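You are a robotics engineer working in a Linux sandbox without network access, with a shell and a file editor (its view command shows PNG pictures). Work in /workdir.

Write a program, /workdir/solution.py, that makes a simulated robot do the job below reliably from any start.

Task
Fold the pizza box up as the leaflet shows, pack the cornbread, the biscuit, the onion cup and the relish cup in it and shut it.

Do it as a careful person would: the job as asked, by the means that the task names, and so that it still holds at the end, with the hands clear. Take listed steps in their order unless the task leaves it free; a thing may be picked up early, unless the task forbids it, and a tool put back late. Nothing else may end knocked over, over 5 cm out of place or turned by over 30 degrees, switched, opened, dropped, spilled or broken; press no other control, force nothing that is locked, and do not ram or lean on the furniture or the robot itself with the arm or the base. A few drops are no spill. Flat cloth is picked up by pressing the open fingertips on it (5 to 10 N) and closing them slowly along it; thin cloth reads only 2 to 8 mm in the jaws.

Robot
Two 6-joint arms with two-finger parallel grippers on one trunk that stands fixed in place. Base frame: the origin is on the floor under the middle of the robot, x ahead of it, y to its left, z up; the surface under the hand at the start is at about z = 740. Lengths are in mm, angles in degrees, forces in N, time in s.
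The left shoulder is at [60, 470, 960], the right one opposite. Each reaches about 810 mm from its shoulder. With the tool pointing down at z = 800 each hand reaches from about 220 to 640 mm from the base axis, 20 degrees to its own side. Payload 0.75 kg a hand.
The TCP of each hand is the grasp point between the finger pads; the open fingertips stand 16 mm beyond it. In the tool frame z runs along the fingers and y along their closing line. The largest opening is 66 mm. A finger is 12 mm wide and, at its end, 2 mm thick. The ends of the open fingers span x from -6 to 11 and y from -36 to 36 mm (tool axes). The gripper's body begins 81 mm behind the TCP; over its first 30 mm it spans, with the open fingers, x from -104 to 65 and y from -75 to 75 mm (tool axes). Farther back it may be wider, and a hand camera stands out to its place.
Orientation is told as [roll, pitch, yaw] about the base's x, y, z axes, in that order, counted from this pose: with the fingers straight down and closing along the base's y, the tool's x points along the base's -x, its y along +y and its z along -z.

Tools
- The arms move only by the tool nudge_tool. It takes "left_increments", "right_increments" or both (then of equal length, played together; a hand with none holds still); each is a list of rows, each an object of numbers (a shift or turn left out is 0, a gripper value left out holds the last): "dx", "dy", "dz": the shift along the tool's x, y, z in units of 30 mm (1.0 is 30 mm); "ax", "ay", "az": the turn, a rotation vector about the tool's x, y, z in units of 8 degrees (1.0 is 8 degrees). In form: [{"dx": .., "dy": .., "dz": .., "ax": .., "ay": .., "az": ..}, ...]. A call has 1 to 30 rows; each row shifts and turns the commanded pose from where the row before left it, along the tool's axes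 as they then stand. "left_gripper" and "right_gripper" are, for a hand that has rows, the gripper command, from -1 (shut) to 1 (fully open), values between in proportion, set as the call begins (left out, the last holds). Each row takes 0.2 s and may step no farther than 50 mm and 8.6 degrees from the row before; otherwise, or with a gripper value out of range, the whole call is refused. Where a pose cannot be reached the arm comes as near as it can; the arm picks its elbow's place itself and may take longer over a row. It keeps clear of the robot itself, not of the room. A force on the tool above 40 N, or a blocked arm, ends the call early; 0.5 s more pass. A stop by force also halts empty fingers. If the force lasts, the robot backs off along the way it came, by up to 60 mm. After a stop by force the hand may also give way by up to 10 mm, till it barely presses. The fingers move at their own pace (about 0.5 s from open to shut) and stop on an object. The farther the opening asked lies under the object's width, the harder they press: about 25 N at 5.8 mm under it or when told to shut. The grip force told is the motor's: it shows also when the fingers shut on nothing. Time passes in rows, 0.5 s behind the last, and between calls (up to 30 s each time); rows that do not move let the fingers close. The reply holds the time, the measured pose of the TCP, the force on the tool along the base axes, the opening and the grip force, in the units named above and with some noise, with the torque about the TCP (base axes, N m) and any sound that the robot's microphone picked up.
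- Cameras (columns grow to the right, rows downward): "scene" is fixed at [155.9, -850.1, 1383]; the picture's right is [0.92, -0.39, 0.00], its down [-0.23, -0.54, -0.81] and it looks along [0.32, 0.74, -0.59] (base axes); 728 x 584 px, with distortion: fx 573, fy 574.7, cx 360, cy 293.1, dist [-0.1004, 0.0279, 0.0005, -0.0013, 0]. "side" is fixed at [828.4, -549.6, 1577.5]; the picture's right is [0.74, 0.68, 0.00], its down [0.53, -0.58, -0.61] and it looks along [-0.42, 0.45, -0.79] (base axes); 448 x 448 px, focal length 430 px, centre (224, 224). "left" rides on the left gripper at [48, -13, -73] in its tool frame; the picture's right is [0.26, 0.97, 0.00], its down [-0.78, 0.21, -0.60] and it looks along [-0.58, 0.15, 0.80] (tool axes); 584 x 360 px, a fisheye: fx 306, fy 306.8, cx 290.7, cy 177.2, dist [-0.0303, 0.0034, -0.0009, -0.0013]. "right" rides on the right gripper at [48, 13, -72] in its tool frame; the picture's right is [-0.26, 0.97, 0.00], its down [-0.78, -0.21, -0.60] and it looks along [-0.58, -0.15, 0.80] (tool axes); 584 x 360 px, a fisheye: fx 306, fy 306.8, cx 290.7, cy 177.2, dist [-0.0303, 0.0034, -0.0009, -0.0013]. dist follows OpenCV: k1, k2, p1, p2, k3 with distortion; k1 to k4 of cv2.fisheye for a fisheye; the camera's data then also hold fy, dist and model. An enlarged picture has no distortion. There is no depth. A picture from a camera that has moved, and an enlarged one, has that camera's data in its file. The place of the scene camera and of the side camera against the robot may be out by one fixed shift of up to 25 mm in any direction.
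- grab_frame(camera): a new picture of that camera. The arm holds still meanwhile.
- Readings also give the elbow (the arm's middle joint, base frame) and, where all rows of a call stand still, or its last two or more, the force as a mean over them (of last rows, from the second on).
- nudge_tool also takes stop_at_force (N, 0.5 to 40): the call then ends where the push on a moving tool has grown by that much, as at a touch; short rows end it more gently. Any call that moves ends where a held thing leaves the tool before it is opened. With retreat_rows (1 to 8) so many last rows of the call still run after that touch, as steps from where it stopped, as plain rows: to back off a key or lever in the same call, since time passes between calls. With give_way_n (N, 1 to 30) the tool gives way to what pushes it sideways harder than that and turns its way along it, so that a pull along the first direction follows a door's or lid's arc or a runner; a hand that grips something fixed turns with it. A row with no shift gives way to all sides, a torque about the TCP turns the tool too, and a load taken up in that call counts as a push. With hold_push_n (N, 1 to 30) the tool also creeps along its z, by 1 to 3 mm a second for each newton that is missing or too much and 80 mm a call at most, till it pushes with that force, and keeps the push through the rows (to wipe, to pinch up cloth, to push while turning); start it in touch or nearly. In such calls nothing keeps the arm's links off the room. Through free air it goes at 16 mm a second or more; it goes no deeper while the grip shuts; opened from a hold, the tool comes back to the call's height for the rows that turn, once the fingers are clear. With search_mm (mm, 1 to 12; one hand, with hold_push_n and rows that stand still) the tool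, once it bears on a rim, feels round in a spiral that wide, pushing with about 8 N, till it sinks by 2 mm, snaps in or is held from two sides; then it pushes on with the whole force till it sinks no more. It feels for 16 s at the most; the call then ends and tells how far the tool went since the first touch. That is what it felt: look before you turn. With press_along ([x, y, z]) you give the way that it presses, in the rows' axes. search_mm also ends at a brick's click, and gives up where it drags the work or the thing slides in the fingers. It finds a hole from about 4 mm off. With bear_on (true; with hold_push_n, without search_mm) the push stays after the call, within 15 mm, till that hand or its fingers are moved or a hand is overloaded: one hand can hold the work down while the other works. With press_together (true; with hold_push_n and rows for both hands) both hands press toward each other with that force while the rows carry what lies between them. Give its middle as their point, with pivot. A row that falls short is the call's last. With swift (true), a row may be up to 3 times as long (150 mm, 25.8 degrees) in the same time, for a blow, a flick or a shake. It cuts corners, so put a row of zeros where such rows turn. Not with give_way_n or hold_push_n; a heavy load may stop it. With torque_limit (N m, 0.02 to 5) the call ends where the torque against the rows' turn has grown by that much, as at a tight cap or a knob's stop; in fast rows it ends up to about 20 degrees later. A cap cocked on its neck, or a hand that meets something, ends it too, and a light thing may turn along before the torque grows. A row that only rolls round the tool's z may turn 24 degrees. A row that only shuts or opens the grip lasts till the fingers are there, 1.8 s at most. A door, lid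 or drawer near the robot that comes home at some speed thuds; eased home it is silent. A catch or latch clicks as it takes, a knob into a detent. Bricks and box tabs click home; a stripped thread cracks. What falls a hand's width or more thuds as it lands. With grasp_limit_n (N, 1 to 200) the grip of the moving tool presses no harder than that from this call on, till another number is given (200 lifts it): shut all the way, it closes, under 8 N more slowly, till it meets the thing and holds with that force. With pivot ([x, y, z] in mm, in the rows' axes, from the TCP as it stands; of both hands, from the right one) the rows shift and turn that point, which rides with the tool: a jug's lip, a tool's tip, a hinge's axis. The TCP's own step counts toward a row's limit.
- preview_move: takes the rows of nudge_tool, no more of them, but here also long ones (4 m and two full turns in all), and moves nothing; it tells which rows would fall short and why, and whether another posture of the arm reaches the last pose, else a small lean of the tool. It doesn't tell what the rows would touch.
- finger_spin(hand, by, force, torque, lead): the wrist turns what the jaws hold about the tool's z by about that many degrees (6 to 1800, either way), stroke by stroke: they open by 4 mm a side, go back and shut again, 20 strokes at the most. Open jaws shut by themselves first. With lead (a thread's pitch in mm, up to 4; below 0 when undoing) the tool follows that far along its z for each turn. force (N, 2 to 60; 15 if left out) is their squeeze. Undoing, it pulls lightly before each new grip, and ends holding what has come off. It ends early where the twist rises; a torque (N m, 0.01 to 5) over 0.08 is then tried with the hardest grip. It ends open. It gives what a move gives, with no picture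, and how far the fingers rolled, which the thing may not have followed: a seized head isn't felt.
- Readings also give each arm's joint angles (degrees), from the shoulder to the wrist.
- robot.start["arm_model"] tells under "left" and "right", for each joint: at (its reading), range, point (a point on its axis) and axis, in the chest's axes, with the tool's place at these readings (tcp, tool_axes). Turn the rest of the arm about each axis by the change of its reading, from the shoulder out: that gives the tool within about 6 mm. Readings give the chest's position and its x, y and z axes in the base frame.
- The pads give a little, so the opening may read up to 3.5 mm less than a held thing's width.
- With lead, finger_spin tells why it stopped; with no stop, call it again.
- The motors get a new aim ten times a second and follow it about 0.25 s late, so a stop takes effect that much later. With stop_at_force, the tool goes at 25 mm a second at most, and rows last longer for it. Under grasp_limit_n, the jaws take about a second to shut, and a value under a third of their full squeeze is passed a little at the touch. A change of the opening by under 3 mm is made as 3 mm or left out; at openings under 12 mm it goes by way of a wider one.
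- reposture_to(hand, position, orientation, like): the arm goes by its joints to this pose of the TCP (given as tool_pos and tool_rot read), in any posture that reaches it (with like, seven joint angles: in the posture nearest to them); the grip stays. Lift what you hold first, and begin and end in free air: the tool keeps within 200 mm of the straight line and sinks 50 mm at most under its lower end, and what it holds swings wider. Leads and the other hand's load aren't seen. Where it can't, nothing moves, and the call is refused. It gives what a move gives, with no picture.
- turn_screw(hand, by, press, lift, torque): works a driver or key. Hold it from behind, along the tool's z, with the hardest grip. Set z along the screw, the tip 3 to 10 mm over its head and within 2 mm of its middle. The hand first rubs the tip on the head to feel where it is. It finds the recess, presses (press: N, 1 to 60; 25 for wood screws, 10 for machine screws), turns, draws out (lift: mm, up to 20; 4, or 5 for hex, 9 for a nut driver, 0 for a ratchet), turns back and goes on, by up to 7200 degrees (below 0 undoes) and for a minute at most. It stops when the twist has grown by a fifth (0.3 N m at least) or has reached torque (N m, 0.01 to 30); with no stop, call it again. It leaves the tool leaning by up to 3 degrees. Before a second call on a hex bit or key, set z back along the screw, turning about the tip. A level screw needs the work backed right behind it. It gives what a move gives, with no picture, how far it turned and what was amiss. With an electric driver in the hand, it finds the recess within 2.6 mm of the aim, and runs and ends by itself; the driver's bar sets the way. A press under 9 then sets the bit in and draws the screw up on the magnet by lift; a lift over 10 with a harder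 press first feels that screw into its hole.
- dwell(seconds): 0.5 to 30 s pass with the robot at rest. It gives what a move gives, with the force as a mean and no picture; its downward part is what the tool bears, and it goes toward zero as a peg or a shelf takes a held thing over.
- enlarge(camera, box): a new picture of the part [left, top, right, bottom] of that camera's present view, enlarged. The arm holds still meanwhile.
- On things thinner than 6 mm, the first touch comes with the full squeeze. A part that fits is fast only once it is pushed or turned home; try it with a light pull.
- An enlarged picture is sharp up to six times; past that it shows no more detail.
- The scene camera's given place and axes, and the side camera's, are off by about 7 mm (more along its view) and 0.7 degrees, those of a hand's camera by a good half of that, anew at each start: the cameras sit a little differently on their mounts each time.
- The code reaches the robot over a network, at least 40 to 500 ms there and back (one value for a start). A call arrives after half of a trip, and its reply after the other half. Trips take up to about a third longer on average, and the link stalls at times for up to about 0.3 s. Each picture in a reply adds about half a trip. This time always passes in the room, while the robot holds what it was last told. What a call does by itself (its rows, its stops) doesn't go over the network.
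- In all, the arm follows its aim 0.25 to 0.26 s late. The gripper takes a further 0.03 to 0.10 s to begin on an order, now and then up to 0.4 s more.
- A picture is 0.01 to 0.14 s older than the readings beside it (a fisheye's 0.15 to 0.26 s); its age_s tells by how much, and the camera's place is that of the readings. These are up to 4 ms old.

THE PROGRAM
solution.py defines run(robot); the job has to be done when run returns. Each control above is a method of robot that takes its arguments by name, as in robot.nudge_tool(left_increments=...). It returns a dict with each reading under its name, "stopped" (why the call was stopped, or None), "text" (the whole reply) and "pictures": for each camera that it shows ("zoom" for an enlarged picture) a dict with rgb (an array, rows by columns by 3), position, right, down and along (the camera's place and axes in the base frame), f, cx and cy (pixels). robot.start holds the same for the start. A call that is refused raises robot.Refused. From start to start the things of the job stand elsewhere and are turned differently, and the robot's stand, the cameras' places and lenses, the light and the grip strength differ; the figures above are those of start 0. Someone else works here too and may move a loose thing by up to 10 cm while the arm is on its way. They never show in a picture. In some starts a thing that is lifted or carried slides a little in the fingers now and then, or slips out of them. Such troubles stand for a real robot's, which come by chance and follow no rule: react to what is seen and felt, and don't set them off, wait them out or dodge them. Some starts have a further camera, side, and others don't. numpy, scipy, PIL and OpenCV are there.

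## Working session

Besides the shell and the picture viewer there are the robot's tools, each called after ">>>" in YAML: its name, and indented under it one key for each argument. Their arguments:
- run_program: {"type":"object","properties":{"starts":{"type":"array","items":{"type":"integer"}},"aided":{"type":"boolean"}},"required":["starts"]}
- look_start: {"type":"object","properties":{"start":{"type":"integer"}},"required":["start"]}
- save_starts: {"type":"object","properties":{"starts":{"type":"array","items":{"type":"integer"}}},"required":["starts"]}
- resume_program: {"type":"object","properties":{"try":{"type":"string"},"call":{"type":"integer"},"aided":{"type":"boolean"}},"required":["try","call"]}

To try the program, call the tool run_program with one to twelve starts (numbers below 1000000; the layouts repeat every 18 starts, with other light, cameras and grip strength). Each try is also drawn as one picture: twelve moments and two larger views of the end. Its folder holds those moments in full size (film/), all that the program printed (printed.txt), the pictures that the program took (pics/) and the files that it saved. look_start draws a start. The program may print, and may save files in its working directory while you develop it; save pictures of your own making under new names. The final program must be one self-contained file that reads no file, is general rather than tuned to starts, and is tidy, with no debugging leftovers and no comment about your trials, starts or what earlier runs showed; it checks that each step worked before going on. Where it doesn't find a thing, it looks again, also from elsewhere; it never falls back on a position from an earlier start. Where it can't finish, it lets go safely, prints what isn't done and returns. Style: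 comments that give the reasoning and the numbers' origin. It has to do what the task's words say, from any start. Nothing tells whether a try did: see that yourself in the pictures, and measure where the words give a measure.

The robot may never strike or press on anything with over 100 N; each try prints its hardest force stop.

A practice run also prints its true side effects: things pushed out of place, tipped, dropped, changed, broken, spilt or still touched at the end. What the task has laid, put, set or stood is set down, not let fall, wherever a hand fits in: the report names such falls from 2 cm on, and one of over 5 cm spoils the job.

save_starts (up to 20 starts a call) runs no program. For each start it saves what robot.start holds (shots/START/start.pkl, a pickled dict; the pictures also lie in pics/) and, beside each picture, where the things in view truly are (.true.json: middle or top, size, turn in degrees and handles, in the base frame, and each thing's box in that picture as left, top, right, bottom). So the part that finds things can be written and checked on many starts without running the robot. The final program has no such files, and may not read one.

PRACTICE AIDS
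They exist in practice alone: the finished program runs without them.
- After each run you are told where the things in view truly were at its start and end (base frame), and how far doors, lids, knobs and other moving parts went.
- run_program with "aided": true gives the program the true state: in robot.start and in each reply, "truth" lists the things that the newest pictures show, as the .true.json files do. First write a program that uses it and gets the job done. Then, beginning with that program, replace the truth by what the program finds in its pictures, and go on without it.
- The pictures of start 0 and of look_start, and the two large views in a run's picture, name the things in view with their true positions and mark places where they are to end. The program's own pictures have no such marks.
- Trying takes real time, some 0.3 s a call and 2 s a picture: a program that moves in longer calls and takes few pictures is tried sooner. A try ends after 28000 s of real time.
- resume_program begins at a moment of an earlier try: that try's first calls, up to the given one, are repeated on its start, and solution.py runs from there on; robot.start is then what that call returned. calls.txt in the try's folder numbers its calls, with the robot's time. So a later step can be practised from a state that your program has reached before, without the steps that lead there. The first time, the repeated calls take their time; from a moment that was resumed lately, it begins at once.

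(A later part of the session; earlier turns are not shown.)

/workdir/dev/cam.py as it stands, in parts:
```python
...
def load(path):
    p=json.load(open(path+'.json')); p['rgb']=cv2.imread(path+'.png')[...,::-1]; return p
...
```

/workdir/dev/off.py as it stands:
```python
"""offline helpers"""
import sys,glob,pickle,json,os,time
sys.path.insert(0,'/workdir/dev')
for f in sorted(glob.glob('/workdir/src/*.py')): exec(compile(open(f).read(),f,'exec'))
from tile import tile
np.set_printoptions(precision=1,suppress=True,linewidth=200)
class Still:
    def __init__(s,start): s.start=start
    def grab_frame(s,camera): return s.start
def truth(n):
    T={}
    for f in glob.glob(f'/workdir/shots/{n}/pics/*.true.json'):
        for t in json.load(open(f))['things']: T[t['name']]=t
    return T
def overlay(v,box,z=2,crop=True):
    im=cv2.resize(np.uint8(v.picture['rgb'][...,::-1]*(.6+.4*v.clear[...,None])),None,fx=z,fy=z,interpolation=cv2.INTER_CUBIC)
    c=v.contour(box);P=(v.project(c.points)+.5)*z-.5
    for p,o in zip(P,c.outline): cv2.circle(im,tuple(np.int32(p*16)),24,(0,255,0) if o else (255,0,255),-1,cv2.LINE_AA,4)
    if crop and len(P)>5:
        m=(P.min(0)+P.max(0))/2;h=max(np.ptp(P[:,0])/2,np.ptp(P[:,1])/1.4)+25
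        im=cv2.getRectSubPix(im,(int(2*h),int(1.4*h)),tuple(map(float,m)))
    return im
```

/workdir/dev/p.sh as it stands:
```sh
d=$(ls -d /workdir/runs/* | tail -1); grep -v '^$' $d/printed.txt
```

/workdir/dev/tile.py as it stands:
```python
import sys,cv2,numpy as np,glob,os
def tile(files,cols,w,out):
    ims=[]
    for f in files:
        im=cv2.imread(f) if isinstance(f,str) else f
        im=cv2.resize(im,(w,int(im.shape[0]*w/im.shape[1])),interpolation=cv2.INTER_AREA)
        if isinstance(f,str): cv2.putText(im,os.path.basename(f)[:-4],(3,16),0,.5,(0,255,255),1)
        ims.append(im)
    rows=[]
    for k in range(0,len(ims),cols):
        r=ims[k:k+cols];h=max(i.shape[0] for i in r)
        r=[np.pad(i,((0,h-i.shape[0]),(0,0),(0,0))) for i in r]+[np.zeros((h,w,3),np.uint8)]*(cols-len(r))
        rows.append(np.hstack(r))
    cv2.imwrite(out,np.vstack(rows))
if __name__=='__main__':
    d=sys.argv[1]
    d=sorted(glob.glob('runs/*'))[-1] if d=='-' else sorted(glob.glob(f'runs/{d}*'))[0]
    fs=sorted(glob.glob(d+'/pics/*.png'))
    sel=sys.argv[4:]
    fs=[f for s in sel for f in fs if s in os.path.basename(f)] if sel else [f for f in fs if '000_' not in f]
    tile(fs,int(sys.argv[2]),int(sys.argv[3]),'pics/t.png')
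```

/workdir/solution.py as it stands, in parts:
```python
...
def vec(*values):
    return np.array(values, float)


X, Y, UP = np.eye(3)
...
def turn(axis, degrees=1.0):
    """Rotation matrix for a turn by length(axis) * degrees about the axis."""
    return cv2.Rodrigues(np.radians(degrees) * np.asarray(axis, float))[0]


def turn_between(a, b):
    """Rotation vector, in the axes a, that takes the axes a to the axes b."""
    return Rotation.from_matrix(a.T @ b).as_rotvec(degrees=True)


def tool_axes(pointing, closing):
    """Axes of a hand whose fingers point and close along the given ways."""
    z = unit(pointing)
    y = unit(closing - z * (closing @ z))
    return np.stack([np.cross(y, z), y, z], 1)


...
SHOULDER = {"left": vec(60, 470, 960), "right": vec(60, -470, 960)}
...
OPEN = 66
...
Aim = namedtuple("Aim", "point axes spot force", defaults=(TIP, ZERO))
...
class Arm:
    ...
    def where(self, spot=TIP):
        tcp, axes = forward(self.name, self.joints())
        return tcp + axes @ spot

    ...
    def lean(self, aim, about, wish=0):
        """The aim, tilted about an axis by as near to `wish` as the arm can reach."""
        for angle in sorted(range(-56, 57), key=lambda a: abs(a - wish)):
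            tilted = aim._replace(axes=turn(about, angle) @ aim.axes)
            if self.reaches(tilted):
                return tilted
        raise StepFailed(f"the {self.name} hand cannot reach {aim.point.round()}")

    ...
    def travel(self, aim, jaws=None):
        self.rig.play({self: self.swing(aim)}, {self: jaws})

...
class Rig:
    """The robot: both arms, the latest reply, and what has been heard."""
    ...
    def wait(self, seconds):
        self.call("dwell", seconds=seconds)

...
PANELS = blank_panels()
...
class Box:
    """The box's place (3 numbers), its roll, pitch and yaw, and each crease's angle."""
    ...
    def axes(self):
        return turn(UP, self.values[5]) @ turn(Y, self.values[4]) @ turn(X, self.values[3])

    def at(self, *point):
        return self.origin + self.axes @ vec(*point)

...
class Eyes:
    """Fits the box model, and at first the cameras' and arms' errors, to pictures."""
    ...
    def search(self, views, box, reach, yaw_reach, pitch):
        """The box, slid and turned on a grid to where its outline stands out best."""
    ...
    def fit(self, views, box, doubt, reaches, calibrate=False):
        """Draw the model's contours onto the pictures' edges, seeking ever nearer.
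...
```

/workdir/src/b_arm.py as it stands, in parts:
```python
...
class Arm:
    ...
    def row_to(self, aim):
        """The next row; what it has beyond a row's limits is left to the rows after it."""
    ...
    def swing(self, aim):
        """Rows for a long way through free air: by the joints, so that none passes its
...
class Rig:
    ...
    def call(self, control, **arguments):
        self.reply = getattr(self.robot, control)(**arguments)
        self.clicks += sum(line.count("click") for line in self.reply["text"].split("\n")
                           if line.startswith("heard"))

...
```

View /workdir/pics/t.png

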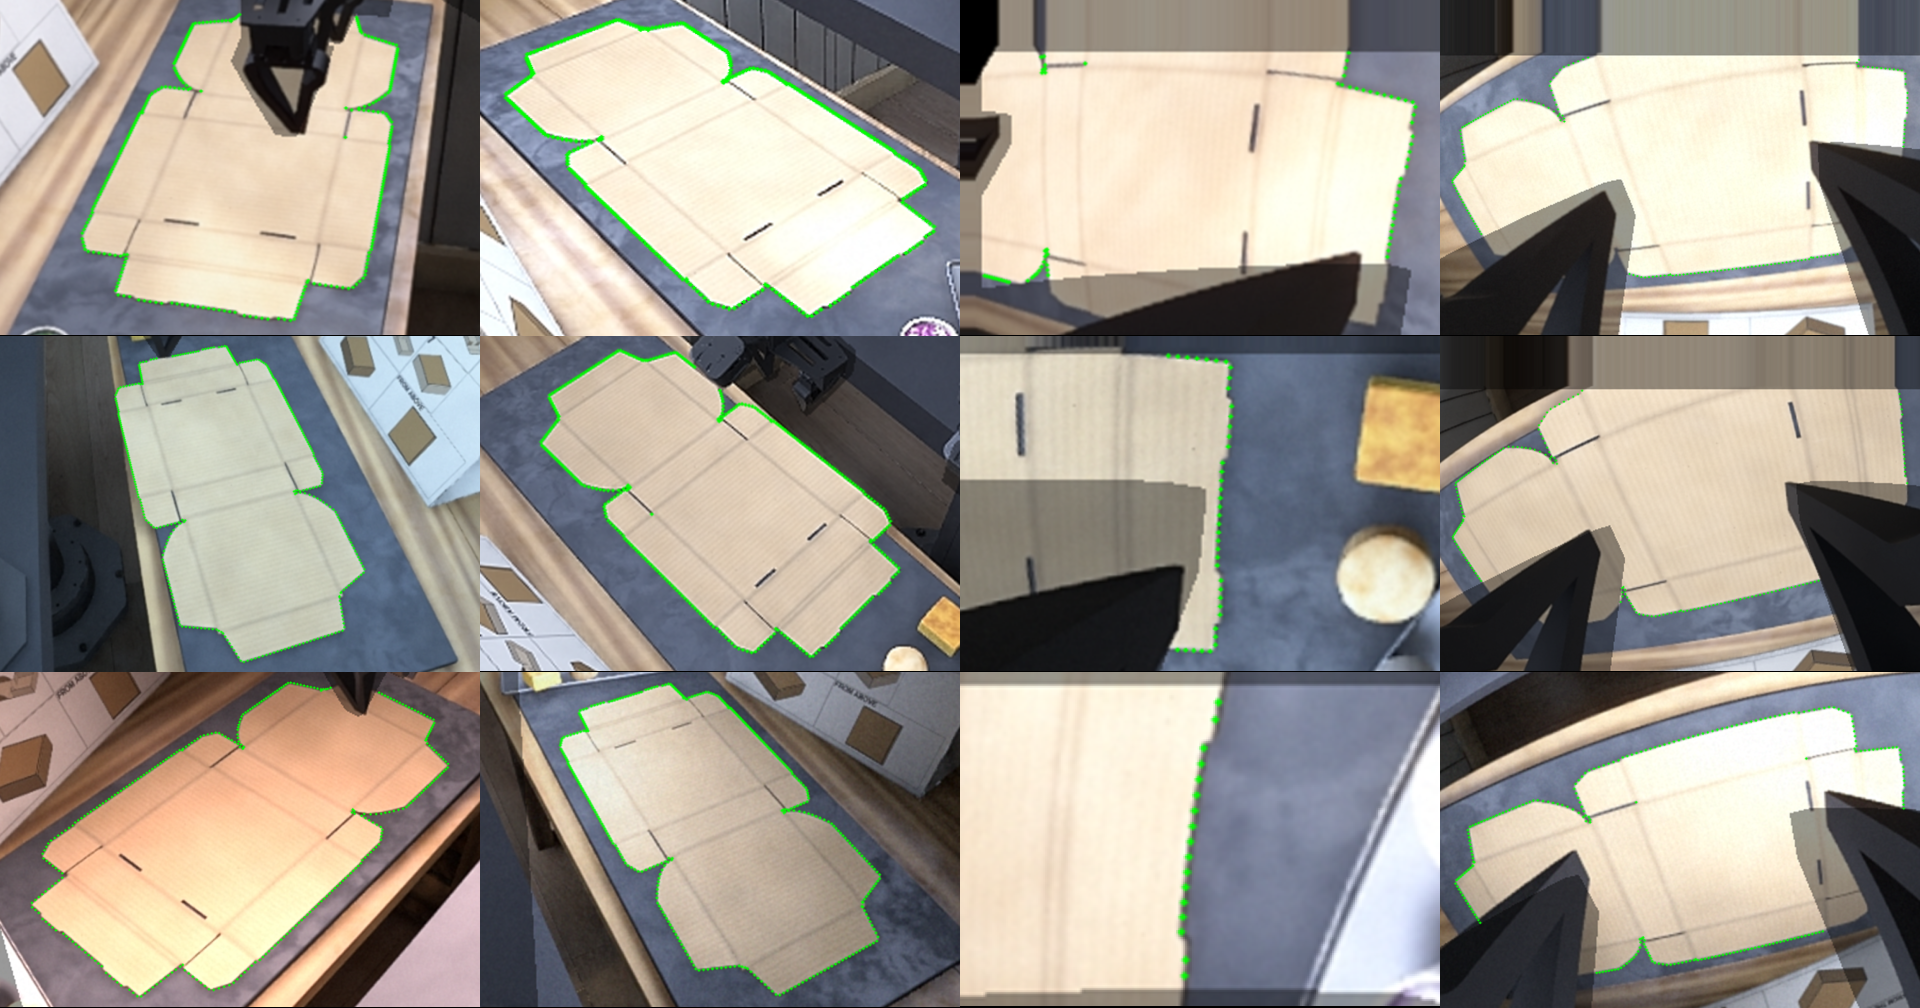

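```bash
cd /workdir && cat > src/e_job.py <<'E'
# ----------------------------------------------------------------- the job

DOWN = tool_axes(-UP, Y)

# Where each hand looks at the blank from: its tip in box axes, then its turn about
# the vertical and its tilts about y and x.  They span the postures of the work.
CALIBRATION_POSES = {
    "right": [(-60, -330, 170, 80, 0, 10), (0, -380, 150, 90, 0, 35), (-110, -250, 130, 90, -40, 0),
              (-130, -200, 150, 10, 0, 0), (-20, -200, 180, 70, 0, -25), (40, -260, 140, 90, 35, 0),
              (50, -120, 150, 140, 0, 0), (30, -60, 150, 90, 35, 5), (0, -120, 120, 80, 0, 20),
              (-110, -60, 140, 90, -40, 0), (-120, -20, 160, -20, 0, 5), (-60, 0, 160, 60, 0, 0),
              (-20, -260, 90, 30, 10, -10), (-80, -180, 80, 110, -10, 0)],
    "left": [(-60, 260, 170, -80, 0, -10), (0, 300, 130, -90, 0, -35), (20, 260, 150, -90, 25, -10),
             (40, 230, 150, -130, 0, -10), (-20, 150, 150, -60, -10, -17), (-130, 170, 130, -90, -25, -15),
             (-140, 170, 150, -10, 0, -10), (-150, 180, 140, 0, -20, 0), (-90, 260, 130, 0, 0, -45),
             (-40, 250, 220, -70, 0, 15), (-60, 200, 90, -50, 0, -10), (-100, 150, 170, 10, 10, 15),
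             (20, 230, 100, -80, 0, 0), (-60, 330, 200, -40, 10, -30)]}


class Job:
    def __init__(self, robot):
        self.rig = Rig(robot)
        self.left, self.right = self.rig.arms["left"], self.rig.arms["right"]
        self.eyes = Eyes(self.rig)
        self.box = None

    def find_blank(self):
        middle = Box(np.r_[450, -100, 752, np.zeros(Box.SIZE - 3)])
        views = [self.eyes.view(camera) for camera in self.rig.fixed_cameras]
        box, _ = max((self.eyes.search([view], middle, 225, 20, 15) for view in views),
                     key=lambda found: found[1])
        return box, views

    def stand_aside(self, arm):
        point = vec(300, SHOULDER[arm.name][1], 1000)
        arm.travel(Aim(point, DOWN), OPEN)

    def calibrate(self):
        for arm in (self.left, self.right):
            self.stand_aside(arm)
        box, views = self.find_blank()
        for arm in (self.left, self.right):
            for x, y, z, spin, about_y, about_x in CALIBRATION_POSES[arm.name]:
                aim = Aim(box.at(x, y, z), turn(Y, about_y) @ turn(UP, spin) @ DOWN)
                arm.travel(arm.lean(aim, X, about_x))
                self.rig.wait(0.5)
                views.append(self.eyes.view(arm.name))
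            self.stand_aside(arm)
        for view in views:
            view.jitter[:3] = box.origin - self.eyes.search([view], box, 60, 0, 10)[0].origin
        doubt = np.r_[30, 30, 3, 0, 0, 5, np.zeros(Box.SIZE - 6)]
        self.box, _ = self.eyes.fit(views, box, doubt, (15, 15, 8, 4, 2, 1.5), calibrate=True)
        for arm in (self.left, self.right):
            arm.misreading = self.eyes.errors[arm.name][6:]

    def stages(self):
        return [("calibrate", self.calibrate)]
E
cat > dev/wrap.py <<'E'

# ======== DEV WRAPPER
import pickle as _pk, traceback as _tb, time as _tm
np.set_printoptions(precision=1,suppress=True,linewidth=220)
_LOG=dict(pics=[],states={},looks=[],calls=[]);_N=[0]
_TN={'near side':'right side','far side':'left side','near front ear':'right front ear','far front ear':'left front ear','near back ear':'right back ear','far back ear':'left back ear','near wing':'right lid wing','far wing':'left lid wing'}
_ab=lambda n:{'far wing':'fwg'}.get(n,''.join(w[0] for w in n.split()))
_call=Rig.call
def _c(self,control,**a):
    _call(self,control,**a);_N[0]+=1;r=self.reply
    lite={k:v for k,v in r.items() if k!='pictures'}
    if control=='grab_frame':
        c=a['camera'];_LOG['pics'].append(dict(lite,n=_N[0],camera=c,pictures={c:{k:v for k,v in r['pictures'][c].items() if k!='rgb'}}))
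    else:
        lite.pop('truth',0);_LOG['calls'].append(dict(lite,n=_N[0],aims={h:tuple(m.aim) for h,m in self.arms.items()},at={h:m.where(m.aim.spot) for h,m in self.arms.items()},moved=[h for h in self.arms if h+'_increments' in a],line=[(f.name,f.lineno) for f in _tb.extract_stack() if f.name in Job.__dict__],truth=r.get('truth'),box=None if _JOB.box is None else _JOB.box.values.copy()))
    ex=[l for l in r['text'].split('\n') if l.startswith('heard') or 'out of reach' in l]
    if r['stopped'] or ex: print('  !!',_N[0],(r['stopped'] or '')[:110],ex)
Rig.call=_c
def _truth(pics):
    T={t['name'].replace('pizza box ',''):t for p in pics for t in p.get('truth') or []}
    return T,{p.name:T[_TN.get(p.name,p.name)]['now'] for p in PANELS[1:] if _TN.get(p.name,p.name) in T}
if hasattr(Job,'look'):
    _look=Job.look
    def _l(self,*a,**k):
        i=len(_LOG['pics']);e=dict(n=_N[0],before=self.box.values.copy(),args=a,kw=k,first=i,errors=dict(self.eyes.errors),by=_tb.extract_stack()[-2].name);_LOG['looks'].append(e)
        try: return _look(self,*a,**k)
        finally:
            e.update(last=len(_LOG['pics']),after=self.box.values.copy());T,A=_truth(_LOG['pics'][i:]);t=T.get('pizza box',{});b=self.box
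            print(_N[0],e['by'],b.values[[0,1,5]],t.get('centre',[])[:2],t.get('yaw',0)%360-180,' '.join(f"{_ab(p.name)}={b[p.name]:.0f}"+(f"/{A[p.name]:.0f}" if abs(A.get(p.name,b[p.name])-b[p.name])>1.5 else '') for p in PANELS[1:] if max(abs(b[p.name]),abs(A.get(p.name,0)))>1.5))
    Job.look=_l
def _save(j):
    return _pk.dumps(dict(errors=j.eyes.errors,box=None if j.box is None else j.box.values,arms={h:(tuple(a.aim),a.sent,a.lead,a.misreading) for h,a in j.rig.arms.items()},rest={k:v for k,v in vars(j).items() if k not in('rig','left','right','eyes','box')}))
def _load(j,s):
    s=_pk.loads(s);j.eyes.errors=s['errors'];j.box=None if s['box'] is None else Box(s['box']);vars(j).update(s['rest'])
    for h,(aim,*r) in s['arms'].items(): a=j.rig.arms[h];a.aim=Aim(*aim);a.sent,a.lead,a.misreading=r
def run(robot):
    global _JOB
    robot.start.setdefault('pictures',{});_JOB=j=Job(robot);go=_FROM is None;t0=_tm.time()
    if _STATE: _load(j,bytes.fromhex(_STATE));_N[0]=_CALL;j.rig.fixed_cameras=[c for c in j.eyes.errors if c not in SHOULDER]
    if _NOSIDE: j.rig.fixed_cameras=['scene']
    try:
        for name,stage in j.stages():
            go=go or _FROM in name
            if not go: continue
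            _LOG['states'][name]=(_N[0],_save(j));print('==',name,_N[0],'t%.0f'%j.rig.reply['clock'],'real%.0f'%(_tm.time()-t0))
            if _TO and _TO in name: break
            stage()
        else: print('== ALL DONE',_N[0],'real%.0f'%(_tm.time()-t0))
    except Exception as e:
        print('FAILED',_N[0],repr(e) if isinstance(e,StepFailed) else _tb.format_exc(),[(f.name,f.lineno) for f in _tb.extract_tb(e.__traceback__)][1:])
        for c in j.eyes.errors: j.rig.call('grab_frame',camera=c)
    _LOG['states']['end']=(_N[0],_save(j));_pk.dump(_LOG,open('log.pkl','wb'));print('\n'*3000)
E
cat > dev/mk.py <<'E'
"""python3 dev/mk.py [run=053_start0] [from=stage] [to=stage] [noside=1] [final=1] [extra=file]"""
import sys,glob,pickle
o=dict(a.split('=') for a in sys.argv[1:])
s=''.join(open(f).read() for f in sorted(glob.glob('/workdir/src/*.py')))
if 'final' not in o:
    st='';call=0
    if 'run' in o:
        L=pickle.load(open(glob.glob(f"/workdir/runs/{o['run']}*/log.pkl")[0],'rb'))
        call,st=[v for k,v in L['states'].items() if o.get('state',o['from']) in k][0];st=st.hex();print('resume at call',call)
    if 'extra' in o: s+=open(o['extra']).read()
    s+=open('/workdir/dev/wrap.py').read()+f"_FROM,_TO,_CALL,_NOSIDE={o.get('from')!r},{o.get('to')!r},{call},{'noside' in o}\n_STATE={st!r}\n"
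open('/workdir/solution.py','w').write(s)
E
python3 dev/mk.py; cat > /tmp/t2.py <<'E'
exec(open('/workdir/dev/off.py').read())
for n in (4,11,12,17):
    j=Job(Still(pickle.load(open(f'shots/{n}/start.pkl','rb'))));b=Box(np.r_[truth(n)['pizza box']['centre'],np.zeros(Box.SIZE-3)])
    for arm in (j.left,j.right):
        o=[]
        for x,y,z,spin,ay,ax in CALIBRATION_POSES[arm.name]:
            a=Aim(b.at(x,y,z),turn(Y,ay)@turn(UP,spin)@DOWN)
            try: l=arm.lean(a,X,ax);o.append(int(round(turn_between(np.eye(3),l.axes@a.axes.T)[0]-ax)))
            except StepFailed: o.append(None)
        print(n,arm.name,o)
E
python3 /tmp/t2.py
```

```text
4 left [0, 0, -42, -13, 0, 0, 0, 0, 0, -18, 0, -32, -12, 0]
4 right [0, 0, -1, 0, 0, None, 0, None, 0, 0, 0, 0, 0, 0]
11 left [0, 0, -4, 0, 0, 0, 0, 0, 0, 0, 0, 0, 0, 0]
11 right [0, 0, 0, 0, 0, None, 3, None, 0, 0, 0, 3, 0, 0]
12 left [0, 0, 0, 0, 0, 0, 0, 0, 0, 0, 0, 0, 0, 0]
12 right [0, 0, 0, 0, 0, 0, 0, 0, 0, 0, 0, 0, 0, 0]
17 left [0, 0, -19, -2, 0, 0, 0, 0, 0, -12, 0, -27, -3, 0]
17 right [0, 0, -2, 0, 0, 0, 0, 0, 0, 0, 0, 0, 0, 0]
```

```bash
cd /workdir && sed -i 's/aim = Aim(box.at(x, y, z), turn(Y, about_y)/aim = Aim(vec(425 + x, y - 110, 752 + z), turn(Y, about_y)/' src/e_job.py && python3 dev/mk.py
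```

```text
(no output)
```

>>> run_program:
  starts: [0,4,7,11,12,17]
  aided: true

```text
start 0: the program ran to its end; ended at 8 s after 7 calls; force stops 0; side effects: none; picture: runs/053_start0/film.png
truly, at the start (base frame, mm): pizza box middle [452.0, -150.0, 753.0], turned -179.0 degrees; cornbread middle [334.0, 158.0, 770.0], turned -68.0 degrees; pizza box inside top [452.0, -151.0, 755.0], turned -179.0 degrees; biscuit middle [406.0, 170.0, 769.0], turned 103.0 degrees; onion cup middle [490.0, 164.0, 766.0], turned 91.0 degrees; relish cup middle [569.0, 165.0, 766.0], turned 91.0 degrees; sheet pan middle [435.0, 220.0, 757.0], turned 126.0 degrees; pizza box right side middle [334.0, -151.0, 753.0], turned to 0.0 degrees (shut 90.0, open 0.0); pizza box right front ear middle [333.0, -29.0, 753.0], turned to -0.0 degrees (shut 90.0, open 0.0); black packing board middle [453.0, -171.0, 746.0], turned -89.0 degrees; pizza box front wall middle [451.0, -26.0, 753.0], turned to -0.0 degrees (shut 90.0, open 0.0); pizza box right back ear middle [336.0, -274.0, 753.0], turned to 0.0 degrees (shut 90.0, open 0.0); pizza box inner wall middle [450.0, 33.0, 753.0], turned to 0.0 degrees (shut 90.0, open 0.0); pizza box wall top middle [451.0, 3.0, 753.0], turned to -0.0 degrees (shut 90.0, open 0.0); pizza box back wall middle [454.0, -273.0, 753.0], turned to -0.0 degrees (shut 90.0, open 0.0); pizza box left side middle [570.0, -148.0, 753.0], turned to 0.0 degrees (shut 90.0, open 0.0)
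truly, at the end (base frame, mm): pizza box middle [452.0, -150.0, 753.0], turned -179.0 degrees; cornbread middle [334.0, 158.0, 770.0], turned -68.0 degrees; pizza box inside top [452.0, -151.0, 755.0], turned -179.0 degrees; biscuit middle [406.0, 170.0, 769.0], turned 103.0 degrees; onion cup middle [490.0, 164.0, 766.0], turned 91.0 degrees; relish cup middle [569.0, 165.0, 766.0], turned 91.0 degrees; pizza box right lid wing middle [347.0, -396.0, 753.0], turned to 0.0 degrees (shut 90.0, open 0.0); pizza box lid flap middle [456.0, -504.0, 753.0], turned to 0.0 degrees (shut 90.0, open 0.0); pizza box lid middle [455.0, -391.0, 753.0], turned to 0.0 degrees (shut 90.0, open 0.0); pizza box right back ear middle [336.0, -274.0, 753.0], turned to 0.0 degrees (shut 90.0, open 0.0); pizza box back wall middle [454.0, -273.0, 753.0], turned to -0.0 degrees (shut 90.0, open 0.0); pizza box left lid wing middle [563.0, -393.0, 753.0], turned to 0.0 degrees (shut 90.0, open 0.0); sheet pan middle [435.0, 220.0, 757.0], turned 126.0 degrees; pizza box right side middle [334.0, -151.0, 753.0], turned to 0.0 degrees (shut 90.0, open 0.0); pizza box left back ear middle [572.0, -271.0, 753.0], turned to 0.0 degrees (shut 90.0, open 0.0); black packing board middle [453.0, -171.0, 746.0], turned -89.0 degrees
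truly, parts that move: pizza box right side turns from 90 (shut) to 0 (open) degrees: 0 at the start, 0 to 0 on the way, 0 at the end; pizza box right front ear turns from 90 (shut) to 0 (open) degrees: -0 at the start, -0 to -0 on the way, -0 at the end; pizza box front wall turns from 90 (shut) to 0 (open) degrees: -0 at the start, -0 to -0 on the way, -0 at the end; pizza box right back ear turns from 90 (shut) to 0 (open) degrees: 0 at the start, 0 to 0 on the way, 0 at the end; pizza box inner wall turns from 90 (shut) to 0 (open) degrees: 0 at the start, 0 to 0 on the way, 0 at the end; pizza box wall top turns from 90 (shut) to 0 (open) degrees: -0 at the start, -0 to -0 on the way, -0 at the end; pizza box back wall turns from 90 (shut) to 0 (open) degrees: -0 at the start, -0 to -0 on the way, -0 at the end; pizza box left side turns from 90 (shut) to 0 (open) degrees: 0 at the start, 0 to 0 on the way, 0 at the end

start 4: the program ran to its end; ended at 8 s after 7 calls; force stops 0; side effects: none; picture: runs/053_start4/film.png
truly, at the start (base frame, mm): pizza box middle [494.0, -171.0, 753.0], turned -179.0 degrees; cornbread middle [351.0, 140.0, 776.0], turned -86.0 degrees; pizza box inside top [494.0, -173.0, 755.0], turned -179.0 degrees; biscuit middle [431.0, 141.0, 769.0], turned 91.0 degrees; onion cup middle [530.0, 143.0, 766.0], turned 91.0 degrees; relish cup middle [609.0, 144.0, 766.0], turned 91.0 degrees; pizza box right side middle [376.0, -173.0, 753.0], turned to -0.0 degrees (shut 90.0, open 0.0); pizza box right back ear middle [378.0, -296.0, 753.0], turned to 0.0 degrees (shut 90.0, open 0.0); pizza box right front ear middle [374.0, -51.0, 753.0], turned to -0.0 degrees (shut 90.0, open 0.0); black packing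 board middle [494.0, -193.0, 746.0], turned -89.0 degrees; sheet pan middle [493.0, 218.0, 757.0], turned -46.0 degrees; pizza box back wall middle [496.0, -294.0, 753.0], turned to 0.0 degrees (shut 90.0, open 0.0); pizza box front wall middle [492.0, -48.0, 753.0], turned to -0.0 degrees (shut 90.0, open 0.0); pizza box wall top middle [492.0, -18.0, 753.0], turned to 0.0 degrees (shut 90.0, open 0.0); pizza box inner wall middle [491.0, 11.0, 753.0], turned to 0.0 degrees (shut 90.0, open 0.0); pizza box right lid wing middle [390.0, -418.0, 753.0], turned to 0.0 degrees (shut 90.0, open 0.0)
truly, at the end (base frame, mm): pizza box middle [494.0, -171.0, 753.0], turned -179.0 degrees; cornbread middle [351.0, 140.0, 776.0], turned -86.0 degrees; pizza box inside top [494.0, -173.0, 755.0], turned -179.0 degrees; biscuit middle [431.0, 141.0, 769.0], turned 91.0 degrees; onion cup middle [530.0, 143.0, 766.0], turned 91.0 degrees; relish cup middle [609.0, 144.0, 766.0], turned 91.0 degrees; pizza box right lid wing middle [390.0, -418.0, 753.0], turned to 0.0 degrees (shut 90.0, open 0.0); pizza box right back ear middle [378.0, -296.0, 753.0], turned to 0.0 degrees (shut 90.0, open 0.0); pizza box lid middle [498.0, -412.0, 753.0], turned to -0.0 degrees (shut 90.0, open 0.0); pizza box lid flap middle [500.0, -526.0, 753.0], turned to 0.0 degrees (shut 90.0, open 0.0); pizza box back wall middle [496.0, -294.0, 753.0], turned to 0.0 degrees (shut 90.0, open 0.0); pizza box right side middle [376.0, -173.0, 753.0], turned to -0.0 degrees (shut 90.0, open 0.0); pizza box left lid wing middle [606.0, -414.0, 753.0], turned to -0.0 degrees (shut 90.0, open 0.0); sheet pan middle [493.0, 218.0, 757.0], turned -46.0 degrees; black packing board middle [494.0, -193.0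, 746.0], turned -89.0 degrees; pizza box left back ear middle [614.0, -292.0, 753.0], turned to 0.0 degrees (shut 90.0, open 0.0)
truly, parts that move: pizza box right side turns from 90 (shut) to 0 (open) degrees: -0 at the start, -0 to -0 on the way, -0 at the end; pizza box right back ear turns from 90 (shut) to 0 (open) degrees: 0 at the start, 0 to 0 on the way, 0 at the end; pizza box right front ear turns from 90 (shut) to 0 (open) degrees: -0 at the start, -0 to -0 on the way, -0 at the end; pizza box back wall turns from 90 (shut) to 0 (open) degrees: 0 at the start, 0 to 0 on the way, 0 at the end; pizza box front wall turns from 90 (shut) to 0 (open) degrees: -0 at the start, -0 to -0 on the way, -0 at the end; pizza box wall top turns from 90 (shut) to 0 (open) degrees: 0 at the start, 0 to 0 on the way, 0 at the end; pizza box inner wall turns from 90 (shut) to 0 (open) degrees: 0 at the start, 0 to 0 on the way, 0 at the end; pizza box right lid wing turns from 90 (shut) to 0 (open) degrees: 0 at the start, 0 to 0 on the way, 0 at the end

start 7: the program ran to its end; ended at 7 s after 7 calls; force stops 0; side effects: none; picture: runs/053_start7/film.png
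truly, at the start (base frame, mm): pizza box middle [445.0, -137.0, 753.0], turned 179.0 degrees; cornbread middle [331.0, 177.0, 770.0], turned -88.0 degrees; pizza box inside top [445.0, -139.0, 755.0], turned 179.0 degrees; biscuit middle [411.0, 177.0, 769.0], turned 89.0 degrees; onion cup middle [488.0, 179.0, 774.0], turned 88.0 degrees; relish cup middle [569.0, 175.0, 766.0], turned 89.0 degrees; pizza box right side middle [327.0, -136.0, 753.0], turned to 0.0 degrees (shut 90.0, open 0.0); pizza box right back ear middle [326.0, -258.0, 753.0], turned to 0.0 degrees (shut 90.0, open 0.0); pizza box right front ear middle [329.0, -13.0, 753.0], turned to -0.0 degrees (shut 90.0, open 0.0); black packing board middle [445.0, -159.0, 746.0], turned -91.0 degrees; pizza box back wall middle [444.0, -260.0, 753.0], turned to -0.0 degrees (shut 90.0, open 0.0); pizza box front wall middle [447.0, -14.0, 753.0], turned to -0.0 degrees (shut 90.0, open 0.0); pizza box wall top middle [447.0, 16.0, 753.0], turned to -0.0 degrees (shut 90.0, open 0.0); pizza box inner wall middle [447.0, 46.0, 753.0], turned to 0.0 degrees (shut 90.0, open 0.0); pizza box left side middle [563.0, -138.0, 753.0], turned to 0.0 degrees (shut 90.0, open 0.0); pizza box right lid wing middle [335.0, -380.0, 753.0], turned to 0.0 degrees (shut 90.0, open 0.0)
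truly, at the end (base frame, mm): pizza box middle [445.0, -137.0, 753.0], turned 179.0 degrees; cornbread middle [331.0, 177.0, 770.0], turned -88.0 degrees; pizza box inside top [445.0, -139.0, 755.0], turned 179.0 degrees; biscuit middle [411.0, 177.0, 769.0], turned 89.0 degrees; onion cup middle [488.0, 179.0, 774.0], turned 88.0 degrees; relish cup middle [569.0, 175.0, 766.0], turned 89.0 degrees; pizza box right lid wing middle [335.0, -380.0, 753.0], turned to 0.0 degrees (shut 90.0, open 0.0); pizza box lid flap middle [441.0, -492.0, 753.0], turned to 0.0 degrees (shut 90.0, open 0.0); pizza box lid middle [442.0, -378.0, 753.0], turned to 0.0 degrees (shut 90.0, open 0.0); pizza box right back ear middle [326.0, -258.0, 753.0], turned to 0.0 degrees (shut 90.0, open 0.0); pizza box back wall middle [444.0, -260.0, 753.0], turned to -0.0 degrees (shut 90.0, open 0.0); pizza box left lid wing middle [550.0, -383.0, 753.0], turned to 0.0 degrees (shut 90.0, open 0.0); sheet pan middle [422.0, 200.0, 757.0], turned 112.0 degrees; pizza box left back ear middle [562.0, -261.0, 753.0], turned to 0.0 degrees (shut 90.0, open 0.0); pizza box right side middle [327.0, -136.0, 753.0], turned to 0.0 degrees (shut 90.0, open 0.0); black packing board middle [445.0, -159.0, 746.0], turned -91.0 degrees
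truly, parts that move: pizza box right side turns from 90 (shut) to 0 (open) degrees: 0 at the start, 0 to 0 on the way, 0 at the end; pizza box right back ear turns from 90 (shut) to 0 (open) degrees: 0 at the start, 0 to 0 on the way, 0 at the end; pizza box right front ear turns from 90 (shut) to 0 (open) degrees: -0 at the start, -0 to -0 on the way, -0 at the end; pizza box back wall turns from 90 (shut) to 0 (open) degrees: -0 at the start, -0 to -0 on the way, -0 at the end; pizza box front wall turns from 90 (shut) to 0 (open) degrees: -0 at the start, -0 to -0 on the way, -0 at the end; pizza box wall top turns from 90 (shut) to 0 (open) degrees: -0 at the start, -0 to -0 on the way, -0 at the end; pizza box inner wall turns from 90 (shut) to 0 (open) degrees: 0 at the start, 0 to 0 on the way, 0 at the end; pizza box left side turns from 90 (shut) to 0 (open) degrees: 0 at the start, 0 to 0 on the way, 0 at the end

start 11: the program ran to its end; ended at 7 s after 7 calls; force stops 0; side effects: none; picture: runs/053_start11/film.png
truly, at the start (base frame, mm): pizza box middle [494.0, -31.0, 753.0], turned 179.0 degrees; cornbread middle [381.0, 284.0, 770.0], turned -88.0 degrees; pizza box inside top [494.0, -33.0, 755.0], turned 179.0 degrees; biscuit middle [461.0, 283.0, 769.0], turned 89.0 degrees; onion cup middle [540.0, 281.0, 770.0], turned 89.0 degrees; relish cup middle [619.0, 280.0, 770.0], turned 89.0 degrees; pizza box right side middle [376.0, -29.0, 753.0], turned to 0.0 degrees (shut 90.0, open 0.0); pizza box right back ear middle [374.0, -152.0, 753.0], turned to 0.0 degrees (shut 90.0, open 0.0); black packing board middle [493.0, -53.0, 746.0], turned -91.0 degrees; pizza box back wall middle [492.0, -155.0, 753.0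], turned to -0.0 degrees (shut 90.0, open 0.0); pizza box right front ear middle [378.0, 93.0, 753.0], turned to -0.0 degrees (shut 90.0, open 0.0); pizza box right lid wing middle [382.0, -274.0, 753.0], turned to 0.0 degrees (shut 90.0, open 0.0); sheet pan middle [499.0, 282.0, 757.0], turned -91.0 degrees; pizza box front wall middle [496.0, 92.0, 753.0], turned to -0.0 degrees (shut 90.0, open 0.0); pizza box lid middle [490.0, -272.0, 753.0], turned to 0.0 degrees (shut 90.0, open 0.0); pizza box wall top middle [496.0, 122.0, 753.0], turned to -0.0 degrees (shut 90.0, open 0.0)
truly, at the end (base frame, mm): pizza box middle [494.0, -31.0, 753.0], turned 179.0 degrees; cornbread middle [381.0, 284.0, 770.0], turned -88.0 degrees; pizza box inside top [494.0, -33.0, 755.0], turned 179.0 degrees; biscuit middle [461.0, 283.0, 769.0], turned 89.0 degrees; onion cup middle [540.0, 281.0, 770.0], turned 89.0 degrees; relish cup middle [619.0, 280.0, 770.0], turned 89.0 degrees; pizza box lid flap middle [488.0, -386.0, 753.0], turned to 0.0 degrees (shut 90.0, open 0.0); pizza box right lid wing middle [382.0, -274.0, 753.0], turned to 0.0 degrees (shut 90.0, open 0.0); pizza box lid middle [490.0, -272.0, 753.0], turned to 0.0 degrees (shut 90.0, open 0.0); sheet pan middle [499.0, 282.0, 757.0], turned -91.0 degrees; pizza box right back ear middle [374.0, -152.0, 753.0], turned to 0.0 degrees (shut 90.0, open 0.0); pizza box left lid wing middle [598.0, -278.0, 753.0], turned to 0.0 degrees (shut 90.0, open 0.0)
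truly, parts that move: pizza box right side turns from 90 (shut) to 0 (open) degrees: 0 at the start, 0 to 0 on the way, 0 at the end; pizza box right back ear turns from 90 (shut) to 0 (open) degrees: 0 at the start, 0 to 0 on the way, 0 at the end; pizza box back wall turns from 90 (shut) to 0 (open) degrees: -0 at the start, -0 to -0 on the way, -0 at the end; pizza box right front ear turns from 90 (shut) to 0 (open) degrees: -0 at the start, -0 to -0 on the way, -0 at the end; pizza box right lid wing turns from 90 (shut) to 0 (open) degrees: 0 at the start, 0 to 0 on the way, 0 at the end; pizza box front wall turns from 90 (shut) to 0 (open) degrees: -0 at the start, -0 to -0 on the way, -0 at the end; pizza box lid turns from 90 (shut) to 0 (open) degrees: 0 at the start, 0 to 0 on the way, 0 at the end; pizza box wall top turns from 90 (shut) to 0 (open) degrees: -0 at the start, -0 to -0 on the way, -0 at the end

start 12: the program ran to its end; ended at 7 s after 7 calls; force stops 0; side effects: none; picture: runs/053_start12/film.png
truly, at the start (base frame, mm): pizza box middle [408.0, -102.0, 754.0], turned 180.0 degrees; cornbread middle [305.0, 183.0, 774.0], turned -78.0 degrees; pizza box inside top [408.0, -104.0, 755.0], turned 180.0 degrees; biscuit middle [379.0, 199.0, 769.0], turned 102.0 degrees; onion cup middle [452.0, 222.0, 773.0], turned 101.0 degrees; relish cup middle [528.0, 209.0, 766.0], turned 89.0 degrees; pizza box right side middle [289.0, -102.0, 754.0], turned to -0.0 degrees (shut 90.0, open 0.0); pizza box right front ear middle [290.0, 21.0, 754.0], turned to -0.0 degrees (shut 90.0, open 0.0); pizza box front wall middle [408.0, 21.0, 754.0], turned to -0.0 degrees (shut 90.0, open 0.0); black packing board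 middle [408.0, -124.0, 746.0], turned -90.0 degrees; pizza box wall top middle [408.0, 51.0, 754.0], turned to 0.0 degrees (shut 90.0, open 0.0); pizza box inner wall middle [408.0, 81.0, 753.0], turned to 0.0 degrees (shut 90.0, open 0.0); pizza box right back ear middle [289.0, -224.0, 753.0], turned to 0.0 degrees (shut 90.0, open 0.0); pizza box back wall middle [407.0, -225.0, 753.0], turned to 0.0 degrees (shut 90.0, open 0.0); pizza box left side middle [526.0, -102.0, 754.0], turned to -0.0 degrees (shut 90.0, open 0.0); pizza box left front ear middle [526.0, 20.0, 754.0], turned to -0.0 degrees (shut 90.0, open 0.0)
truly, at the end (base frame, mm): pizza box middle [408.0, -102.0, 754.0], turned 180.0 degrees; cornbread middle [305.0, 183.0, 774.0], turned -78.0 degrees; pizza box inside top [408.0, -104.0, 755.0], turned 180.0 degrees; biscuit middle [379.0, 199.0, 769.0], turned 102.0 degrees; onion cup middle [452.0, 222.0, 773.0], turned 101.0 degrees; relish cup middle [528.0, 209.0, 766.0], turned 89.0 degrees; pizza box lid flap middle [407.0, -457.0, 753.0], turned to -0.0 degrees (shut 90.0, open 0.0); pizza box right lid wing middle [300.0, -347.0, 753.0], turned to 0.0 degrees (shut 90.0, open 0.0); pizza box lid middle [407.0, -343.0, 753.0], turned to -0.0 degrees (shut 90.0, open 0.0); pizza box right back ear middle [289.0, -224.0, 753.0], turned to 0.0 degrees (shut 90.0, open 0.0); pizza box left lid wing middle [515.0, -347.0, 753.0], turned to 0.0 degrees (shut 90.0, open 0.0); sheet pan middle [434.0, 251.0, 757.0], turned -65.0 degrees; pizza box back wall middle [407.0, -225.0, 753.0], turned to 0.0 degrees (shut 90.0, open 0.0); pizza box left back ear middle [526.0, -225.0, 753.0], turned to 0.0 degrees (shut 90.0, open 0.0)
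truly, parts that move: pizza box right side turns from 90 (shut) to 0 (open) degrees: -0 at the start, -0 to -0 on the way, -0 at the end; pizza box right front ear turns from 90 (shut) to 0 (open) degrees: -0 at the start, -0 to -0 on the way, -0 at the end; pizza box front wall turns from 90 (shut) to 0 (open) degrees: -0 at the start, -0 to -0 on the way, -0 at the end; pizza box wall top turns from 90 (shut) to 0 (open) degrees: 0 at the start, 0 to 0 on the way, 0 at the end; pizza box inner wall turns from 90 (shut) to 0 (open) degrees: 0 at the start, 0 to 0 on the way, 0 at the end; pizza box right back ear turns from 90 (shut) to 0 (open) degrees: 0 at the start, 0 to 0 on the way, 0 at the end; pizza box back wall turns from 90 (shut) to 0 (open) degrees: 0 at the start, 0 to 0 on the way, 0 at the end; pizza box left side turns from 90 (shut) to 0 (open) degrees: -0 at the start, -0 to -0 on the way, -0 at the end

start 17: the program ran to its end; ended at 7 s after 7 calls; force stops 0; side effects: none; picture: runs/053_start17/film.png
truly, at the start (base frame, mm): pizza box middle [440.0, -195.0, 753.0], turned -180.0 degrees; cornbread middle [319.0, 116.0, 766.0], turned -88.0 degrees; pizza box inside top [440.0, -197.0, 755.0], turned -180.0 degrees; biscuit middle [399.0, 137.0, 775.0], turned 90.0 degrees; onion cup middle [483.0, 164.0, 770.0], turned 83.0 degrees; relish cup middle [550.0, 137.0, 773.0], turned 84.0 degrees; pizza box right front ear middle [321.0, -73.0, 753.0], turned to -0.0 degrees (shut 90.0, open 0.0); pizza box right side middle [321.0, -196.0, 753.0], turned to 0.0 degrees (shut 90.0, open 0.0); pizza box front wall middle [439.0, -72.0, 753.0], turned to -0.0 degrees (shut 90.0, open 0.0); pizza box wall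 top middle [438.0, -42.0, 753.0], turned to 0.0 degrees (shut 90.0, open 0.0); pizza box inner wall middle [438.0, -12.0, 753.0], turned to 0.0 degrees (shut 90.0, open 0.0); black packing board middle [440.0, -217.0, 746.0], turned -90.0 degrees; sheet pan middle [418.0, 188.0, 757.0], turned 79.0 degrees; pizza box right back ear middle [322.0, -318.0, 753.0], turned to 0.0 degrees (shut 90.0, open 0.0); pizza box back wall middle [440.0, -318.0, 753.0], turned to 0.0 degrees (shut 90.0, open 0.0); pizza box left front ear middle [557.0, -72.0, 753.0], turned to -0.0 degrees (shut 90.0, open 0.0)
truly, at the end (base frame, mm): pizza box middle [440.0, -195.0, 753.0], turned -180.0 degrees; cornbread middle [319.0, 116.0, 766.0], turned -88.0 degrees; pizza box inside top [440.0, -197.0, 755.0], turned -180.0 degrees; biscuit middle [399.0, 137.0, 775.0], turned 90.0 degrees; onion cup middle [483.0, 164.0, 770.0], turned 83.0 degrees; relish cup middle [550.0, 137.0, 773.0], turned 84.0 degrees; pizza box right lid wing middle [333.0, -441.0, 753.0], turned to -0.0 degrees (shut 90.0, open 0.0); pizza box lid middle [441.0, -436.0, 753.0], turned to -0.0 degrees (shut 90.0, open 0.0); pizza box right back ear middle [322.0, -318.0, 753.0], turned to 0.0 degrees (shut 90.0, open 0.0); pizza box lid flap middle [442.0, -550.0, 753.0], turned to 0.0 degrees (shut 90.0, open 0.0); pizza box back wall middle [440.0, -318.0, 753.0], turned to 0.0 degrees (shut 90.0, open 0.0); pizza box left lid wing middle [549.0, -439.0, 753.0], turned to -0.0 degrees (shut 90.0, open 0.0); pizza box right side middle [321.0, -196.0, 753.0], turned to 0.0 degrees (shut 90.0, open 0.0); black packing board middle [440.0, -217.0, 746.0], turned -90.0 degrees; pizza box left back ear middle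 [558.0, -317.0, 753.0], turned to 0.0 degrees (shut 90.0, open 0.0); sheet pan middle [418.0, 188.0, 757.0], turned 79.0 degrees
truly, parts that move: pizza box right front ear turns from 90 (shut) to 0 (open) degrees: -0 at the start, -0 to -0 on the way, -0 at the end; pizza box right side turns from 90 (shut) to 0 (open) degrees: 0 at the start, 0 to 0 on the way, 0 at the end; pizza box front wall turns from 90 (shut) to 0 (open) degrees: -0 at the start, -0 to -0 on the way, -0 at the end; pizza box wall top turns from 90 (shut) to 0 (open) degrees: 0 at the start, 0 to 0 on the way, 0 at the end; pizza box inner wall turns from 90 (shut) to 0 (open) degrees: 0 at the start, 0 to 0 on the way, 0 at the end; pizza box right back ear turns from 90 (shut) to 0 (open) degrees: 0 at the start, 0 to 0 on the way, 0 at the end; pizza box back wall turns from 90 (shut) to 0 (open) degrees: 0 at the start, 0 to 0 on the way, 0 at the end; pizza box left front ear turns from 90 (shut) to 0 (open) degrees: -0 at the start, -0 to -0 on the way, -0 at the end
```

```bash
cd /workdir && sh dev/p.sh | cut -c1-300; python3 - <<'E'
import pickle
L=pickle.load(open('runs/053_start0/log.pkl','rb'));print(L['pics'][0].keys(),L['pics'][0]['text'][:600]);print(L['calls'][0]['text'])
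E
```

```text
== calibrate 0 t0 real0
FAILED 3 Traceback (most recent call last):
  File "solution.py", line 785, in run
    stage()
    ~~~~~^^
  File "solution.py", line 722, in calibrate
    box, views = self.find_blank()
                 ~~~~~~~~~~~~~~~^^
  File "solution.py", line 710, in find_blank
    views = [self.eyes.view(camera) for camera in self.rig.fixed_cameras]
             ~~~~~~~~~~~~~~^^^^^^^^
  File "solution.py", line 597, in view
    view = View(self.rig, camera)
  File "solution.py", line 473, in __init__
    for hull in arm.hulls()[:2 if arm is self.arm else None]]
                ~~~~~~~~~^^
  File "solution.py", line 207, in hulls
    _, places, axes = links(self.name, self.joints())
                                       ~~~~~~~~~~~^^
  File "solution.py", line 171, in joints
    q = self.read_joints()
  File "solution.py", line 164, in read_joints
    return inverse(self.name, *self.read_pose())
                               ~~~~~~~~~~~~~~^^
  File "solution.py", line 159, in read_pose
    turned = Rotation.from_euler("xyz", self.rig.reply[self.name + "_tool_rot"], degrees=True)
                                        ~~~~~~~~~~~~~~^^^^^^^^^^^^^^^^^^^^^^^^^
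KeyError: 'left_tool_rot'
 [('calibrate', 722), ('find_blank', 710), ('view', 597), ('__init__', 473), ('hulls', 207), ('joints', 171), ('read_joints', 164), ('read_pose', 159)]
dict_keys(['stopped', 'text', 'taken', 'truth', 'n', 'camera', 'pictures']) taken
clock: 2.6
left_tool_pos: [301.6, 469.3, 1019.0]
left_tool_rot: [-0.1, 0.0, -0.1]
left_contact_force: [5.8, -0.9, 2.9]
left_torque: [-0.08, 0.09, 0.08]
left_opening: 66.0
left_grasp_force: 0.0
left_joint angles: [0.1, -21.6, 0.0, 119.7, 0.1, 81.9, -0.1]
left_elbow: [5.0, 470.0, 1261.1]
right_tool_pos: [332.3, -118.4, 1040.8]
right_tool_rot: [-0.8, 0.7, 0.3]
right_contact_force: [3.0, 4.4, 3.3]
right_torque: [-0.08, 0.11, -0.02]
right_opening: 66.0
right_grasp_force: 0.0
right_joint angles: [52.2, 17.9, 0.0, 69.6, 0.1, 93.6, 51.9]
right_elbow: [151.0, -352.0, 1226.9]
left joints allow a turn about the tool's z of: [170.0, -170.0]
chest position: [-0.0, 0.1, 959.9]
chest axes: [[1.0, 0.0, 0.0], [0.0, 1.0, 0.0], [0.0, 0.0, 1.0]]
```

```bash
cd /workdir && python3 - <<'E'
exec(open('/workdir/dev/off.py').read())
for n in (0,4,7):
    L=pickle.load(open(f'runs/053_start{n}/log.pkl','rb'))
    for c in L['calls']: print(n,c['clock'],[(c['aims'][h][0],c['at'][h]) for h in SHOULDER])
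j=Job(Still(pickle.load(open(f'shots/0/start.pkl','rb'))))
for a in j.left.swing(Aim(vec(300,470,1000),DOWN)): j.left.row_to(a);print(a.point,j.left.sent[0])
E
```

```text
0 2.6 [(array([ 300.,  470., 1000.]), array([ 299.6,  469.3, 1003. ])), (array([ 329.7, -119.2, 1025. ]), array([ 330.1, -118.6, 1024.8]))]
0 6.1 [(array([ 300.,  470., 1000.]), array([ 298.5,  469.3, 1002.2])), (array([ 300., -470., 1000.]), array([ 299.3, -469. , 1002. ]))]
4 2.9 [(array([ 300.,  470., 1000.]), array([ 299.9,  468.4, 1000.8])), (array([ 370.5, -187. ,  969.9]), array([ 370.7, -187.3,  969.9]))]
4 5.9 [(array([ 300.,  470., 1000.]), array([299.6, 469. , 999.6])), (array([ 300., -470., 1000.]), array([ 299.1, -470.6, 1001.2]))]
7 2.6 [(array([ 300.,  470., 1000.]), array([ 299.2,  470.1, 1000.8])), (array([ 322. , -141.8, 1040.9]), array([ 321.2, -142.9, 1041.2]))]
7 6.0 [(array([ 300.,  470., 1000.]), array([ 298.6,  469.9, 1000.4])), (array([ 300., -470., 1000.]), array([ 301.3, -468.7, 1002.8]))]
[ 367.7  227.5 1010.7] [ 369.9  228.6 1036. ]
[ 370.7  254.1 1012.9] [ 372.7  255.2 1037.7]
[ 373.7  280.7 1015.1] [ 375.5  281.7 1039.5]
[ 370.3  305.5 1015.4] [ 372.2  306.5 1039.2]
[ 366.9  330.2 1015.7] [ 368.7  331.2 1039. ]
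[ 363.6  354.9 1016. ] [ 365.3  355.7 1038.9]
[ 350.6  387.  1013.5] [ 352.3  387.8 1035.7]
[ 337.6  419.1 1011. ] [ 339.3  419.7 1032.6]
[ 318.8  444.6 1005.5] [ 320.6  445.2 1026.5]
[ 300.  470. 1000.] [ 301.9  470.4 1020.4]
```

```bash
cd /workdir && python3 - <<'E'
s=open('src/b_arm.py').read()
s=s.replace("        self.reply = getattr(self.robot, control)(**arguments)\n","        # A picture comes without readings, so the last ones are kept.\n        self.reply = {**self.reply, **getattr(self.robot, control)(**arguments)}\n")
open('src/b_arm.py','w').write(s)
E
cat > /tmp/t3.py <<'E'
exec(open('/workdir/dev/off.py').read())
Still.nudge_tool=Still.dwell=lambda s,**k:s.start
g={};exec(open('solution.py').read(),g);st=pickle.load(open(f'shots/0/start.pkl','rb'));os.chdir('/tmp');g['run'](Still(st))
E
python3 dev/mk.py; python3 /tmp/t3.py | grep -v '^$'
```

```text
== calibrate 0 t0 real0
== ALL DONE 90 real4
```

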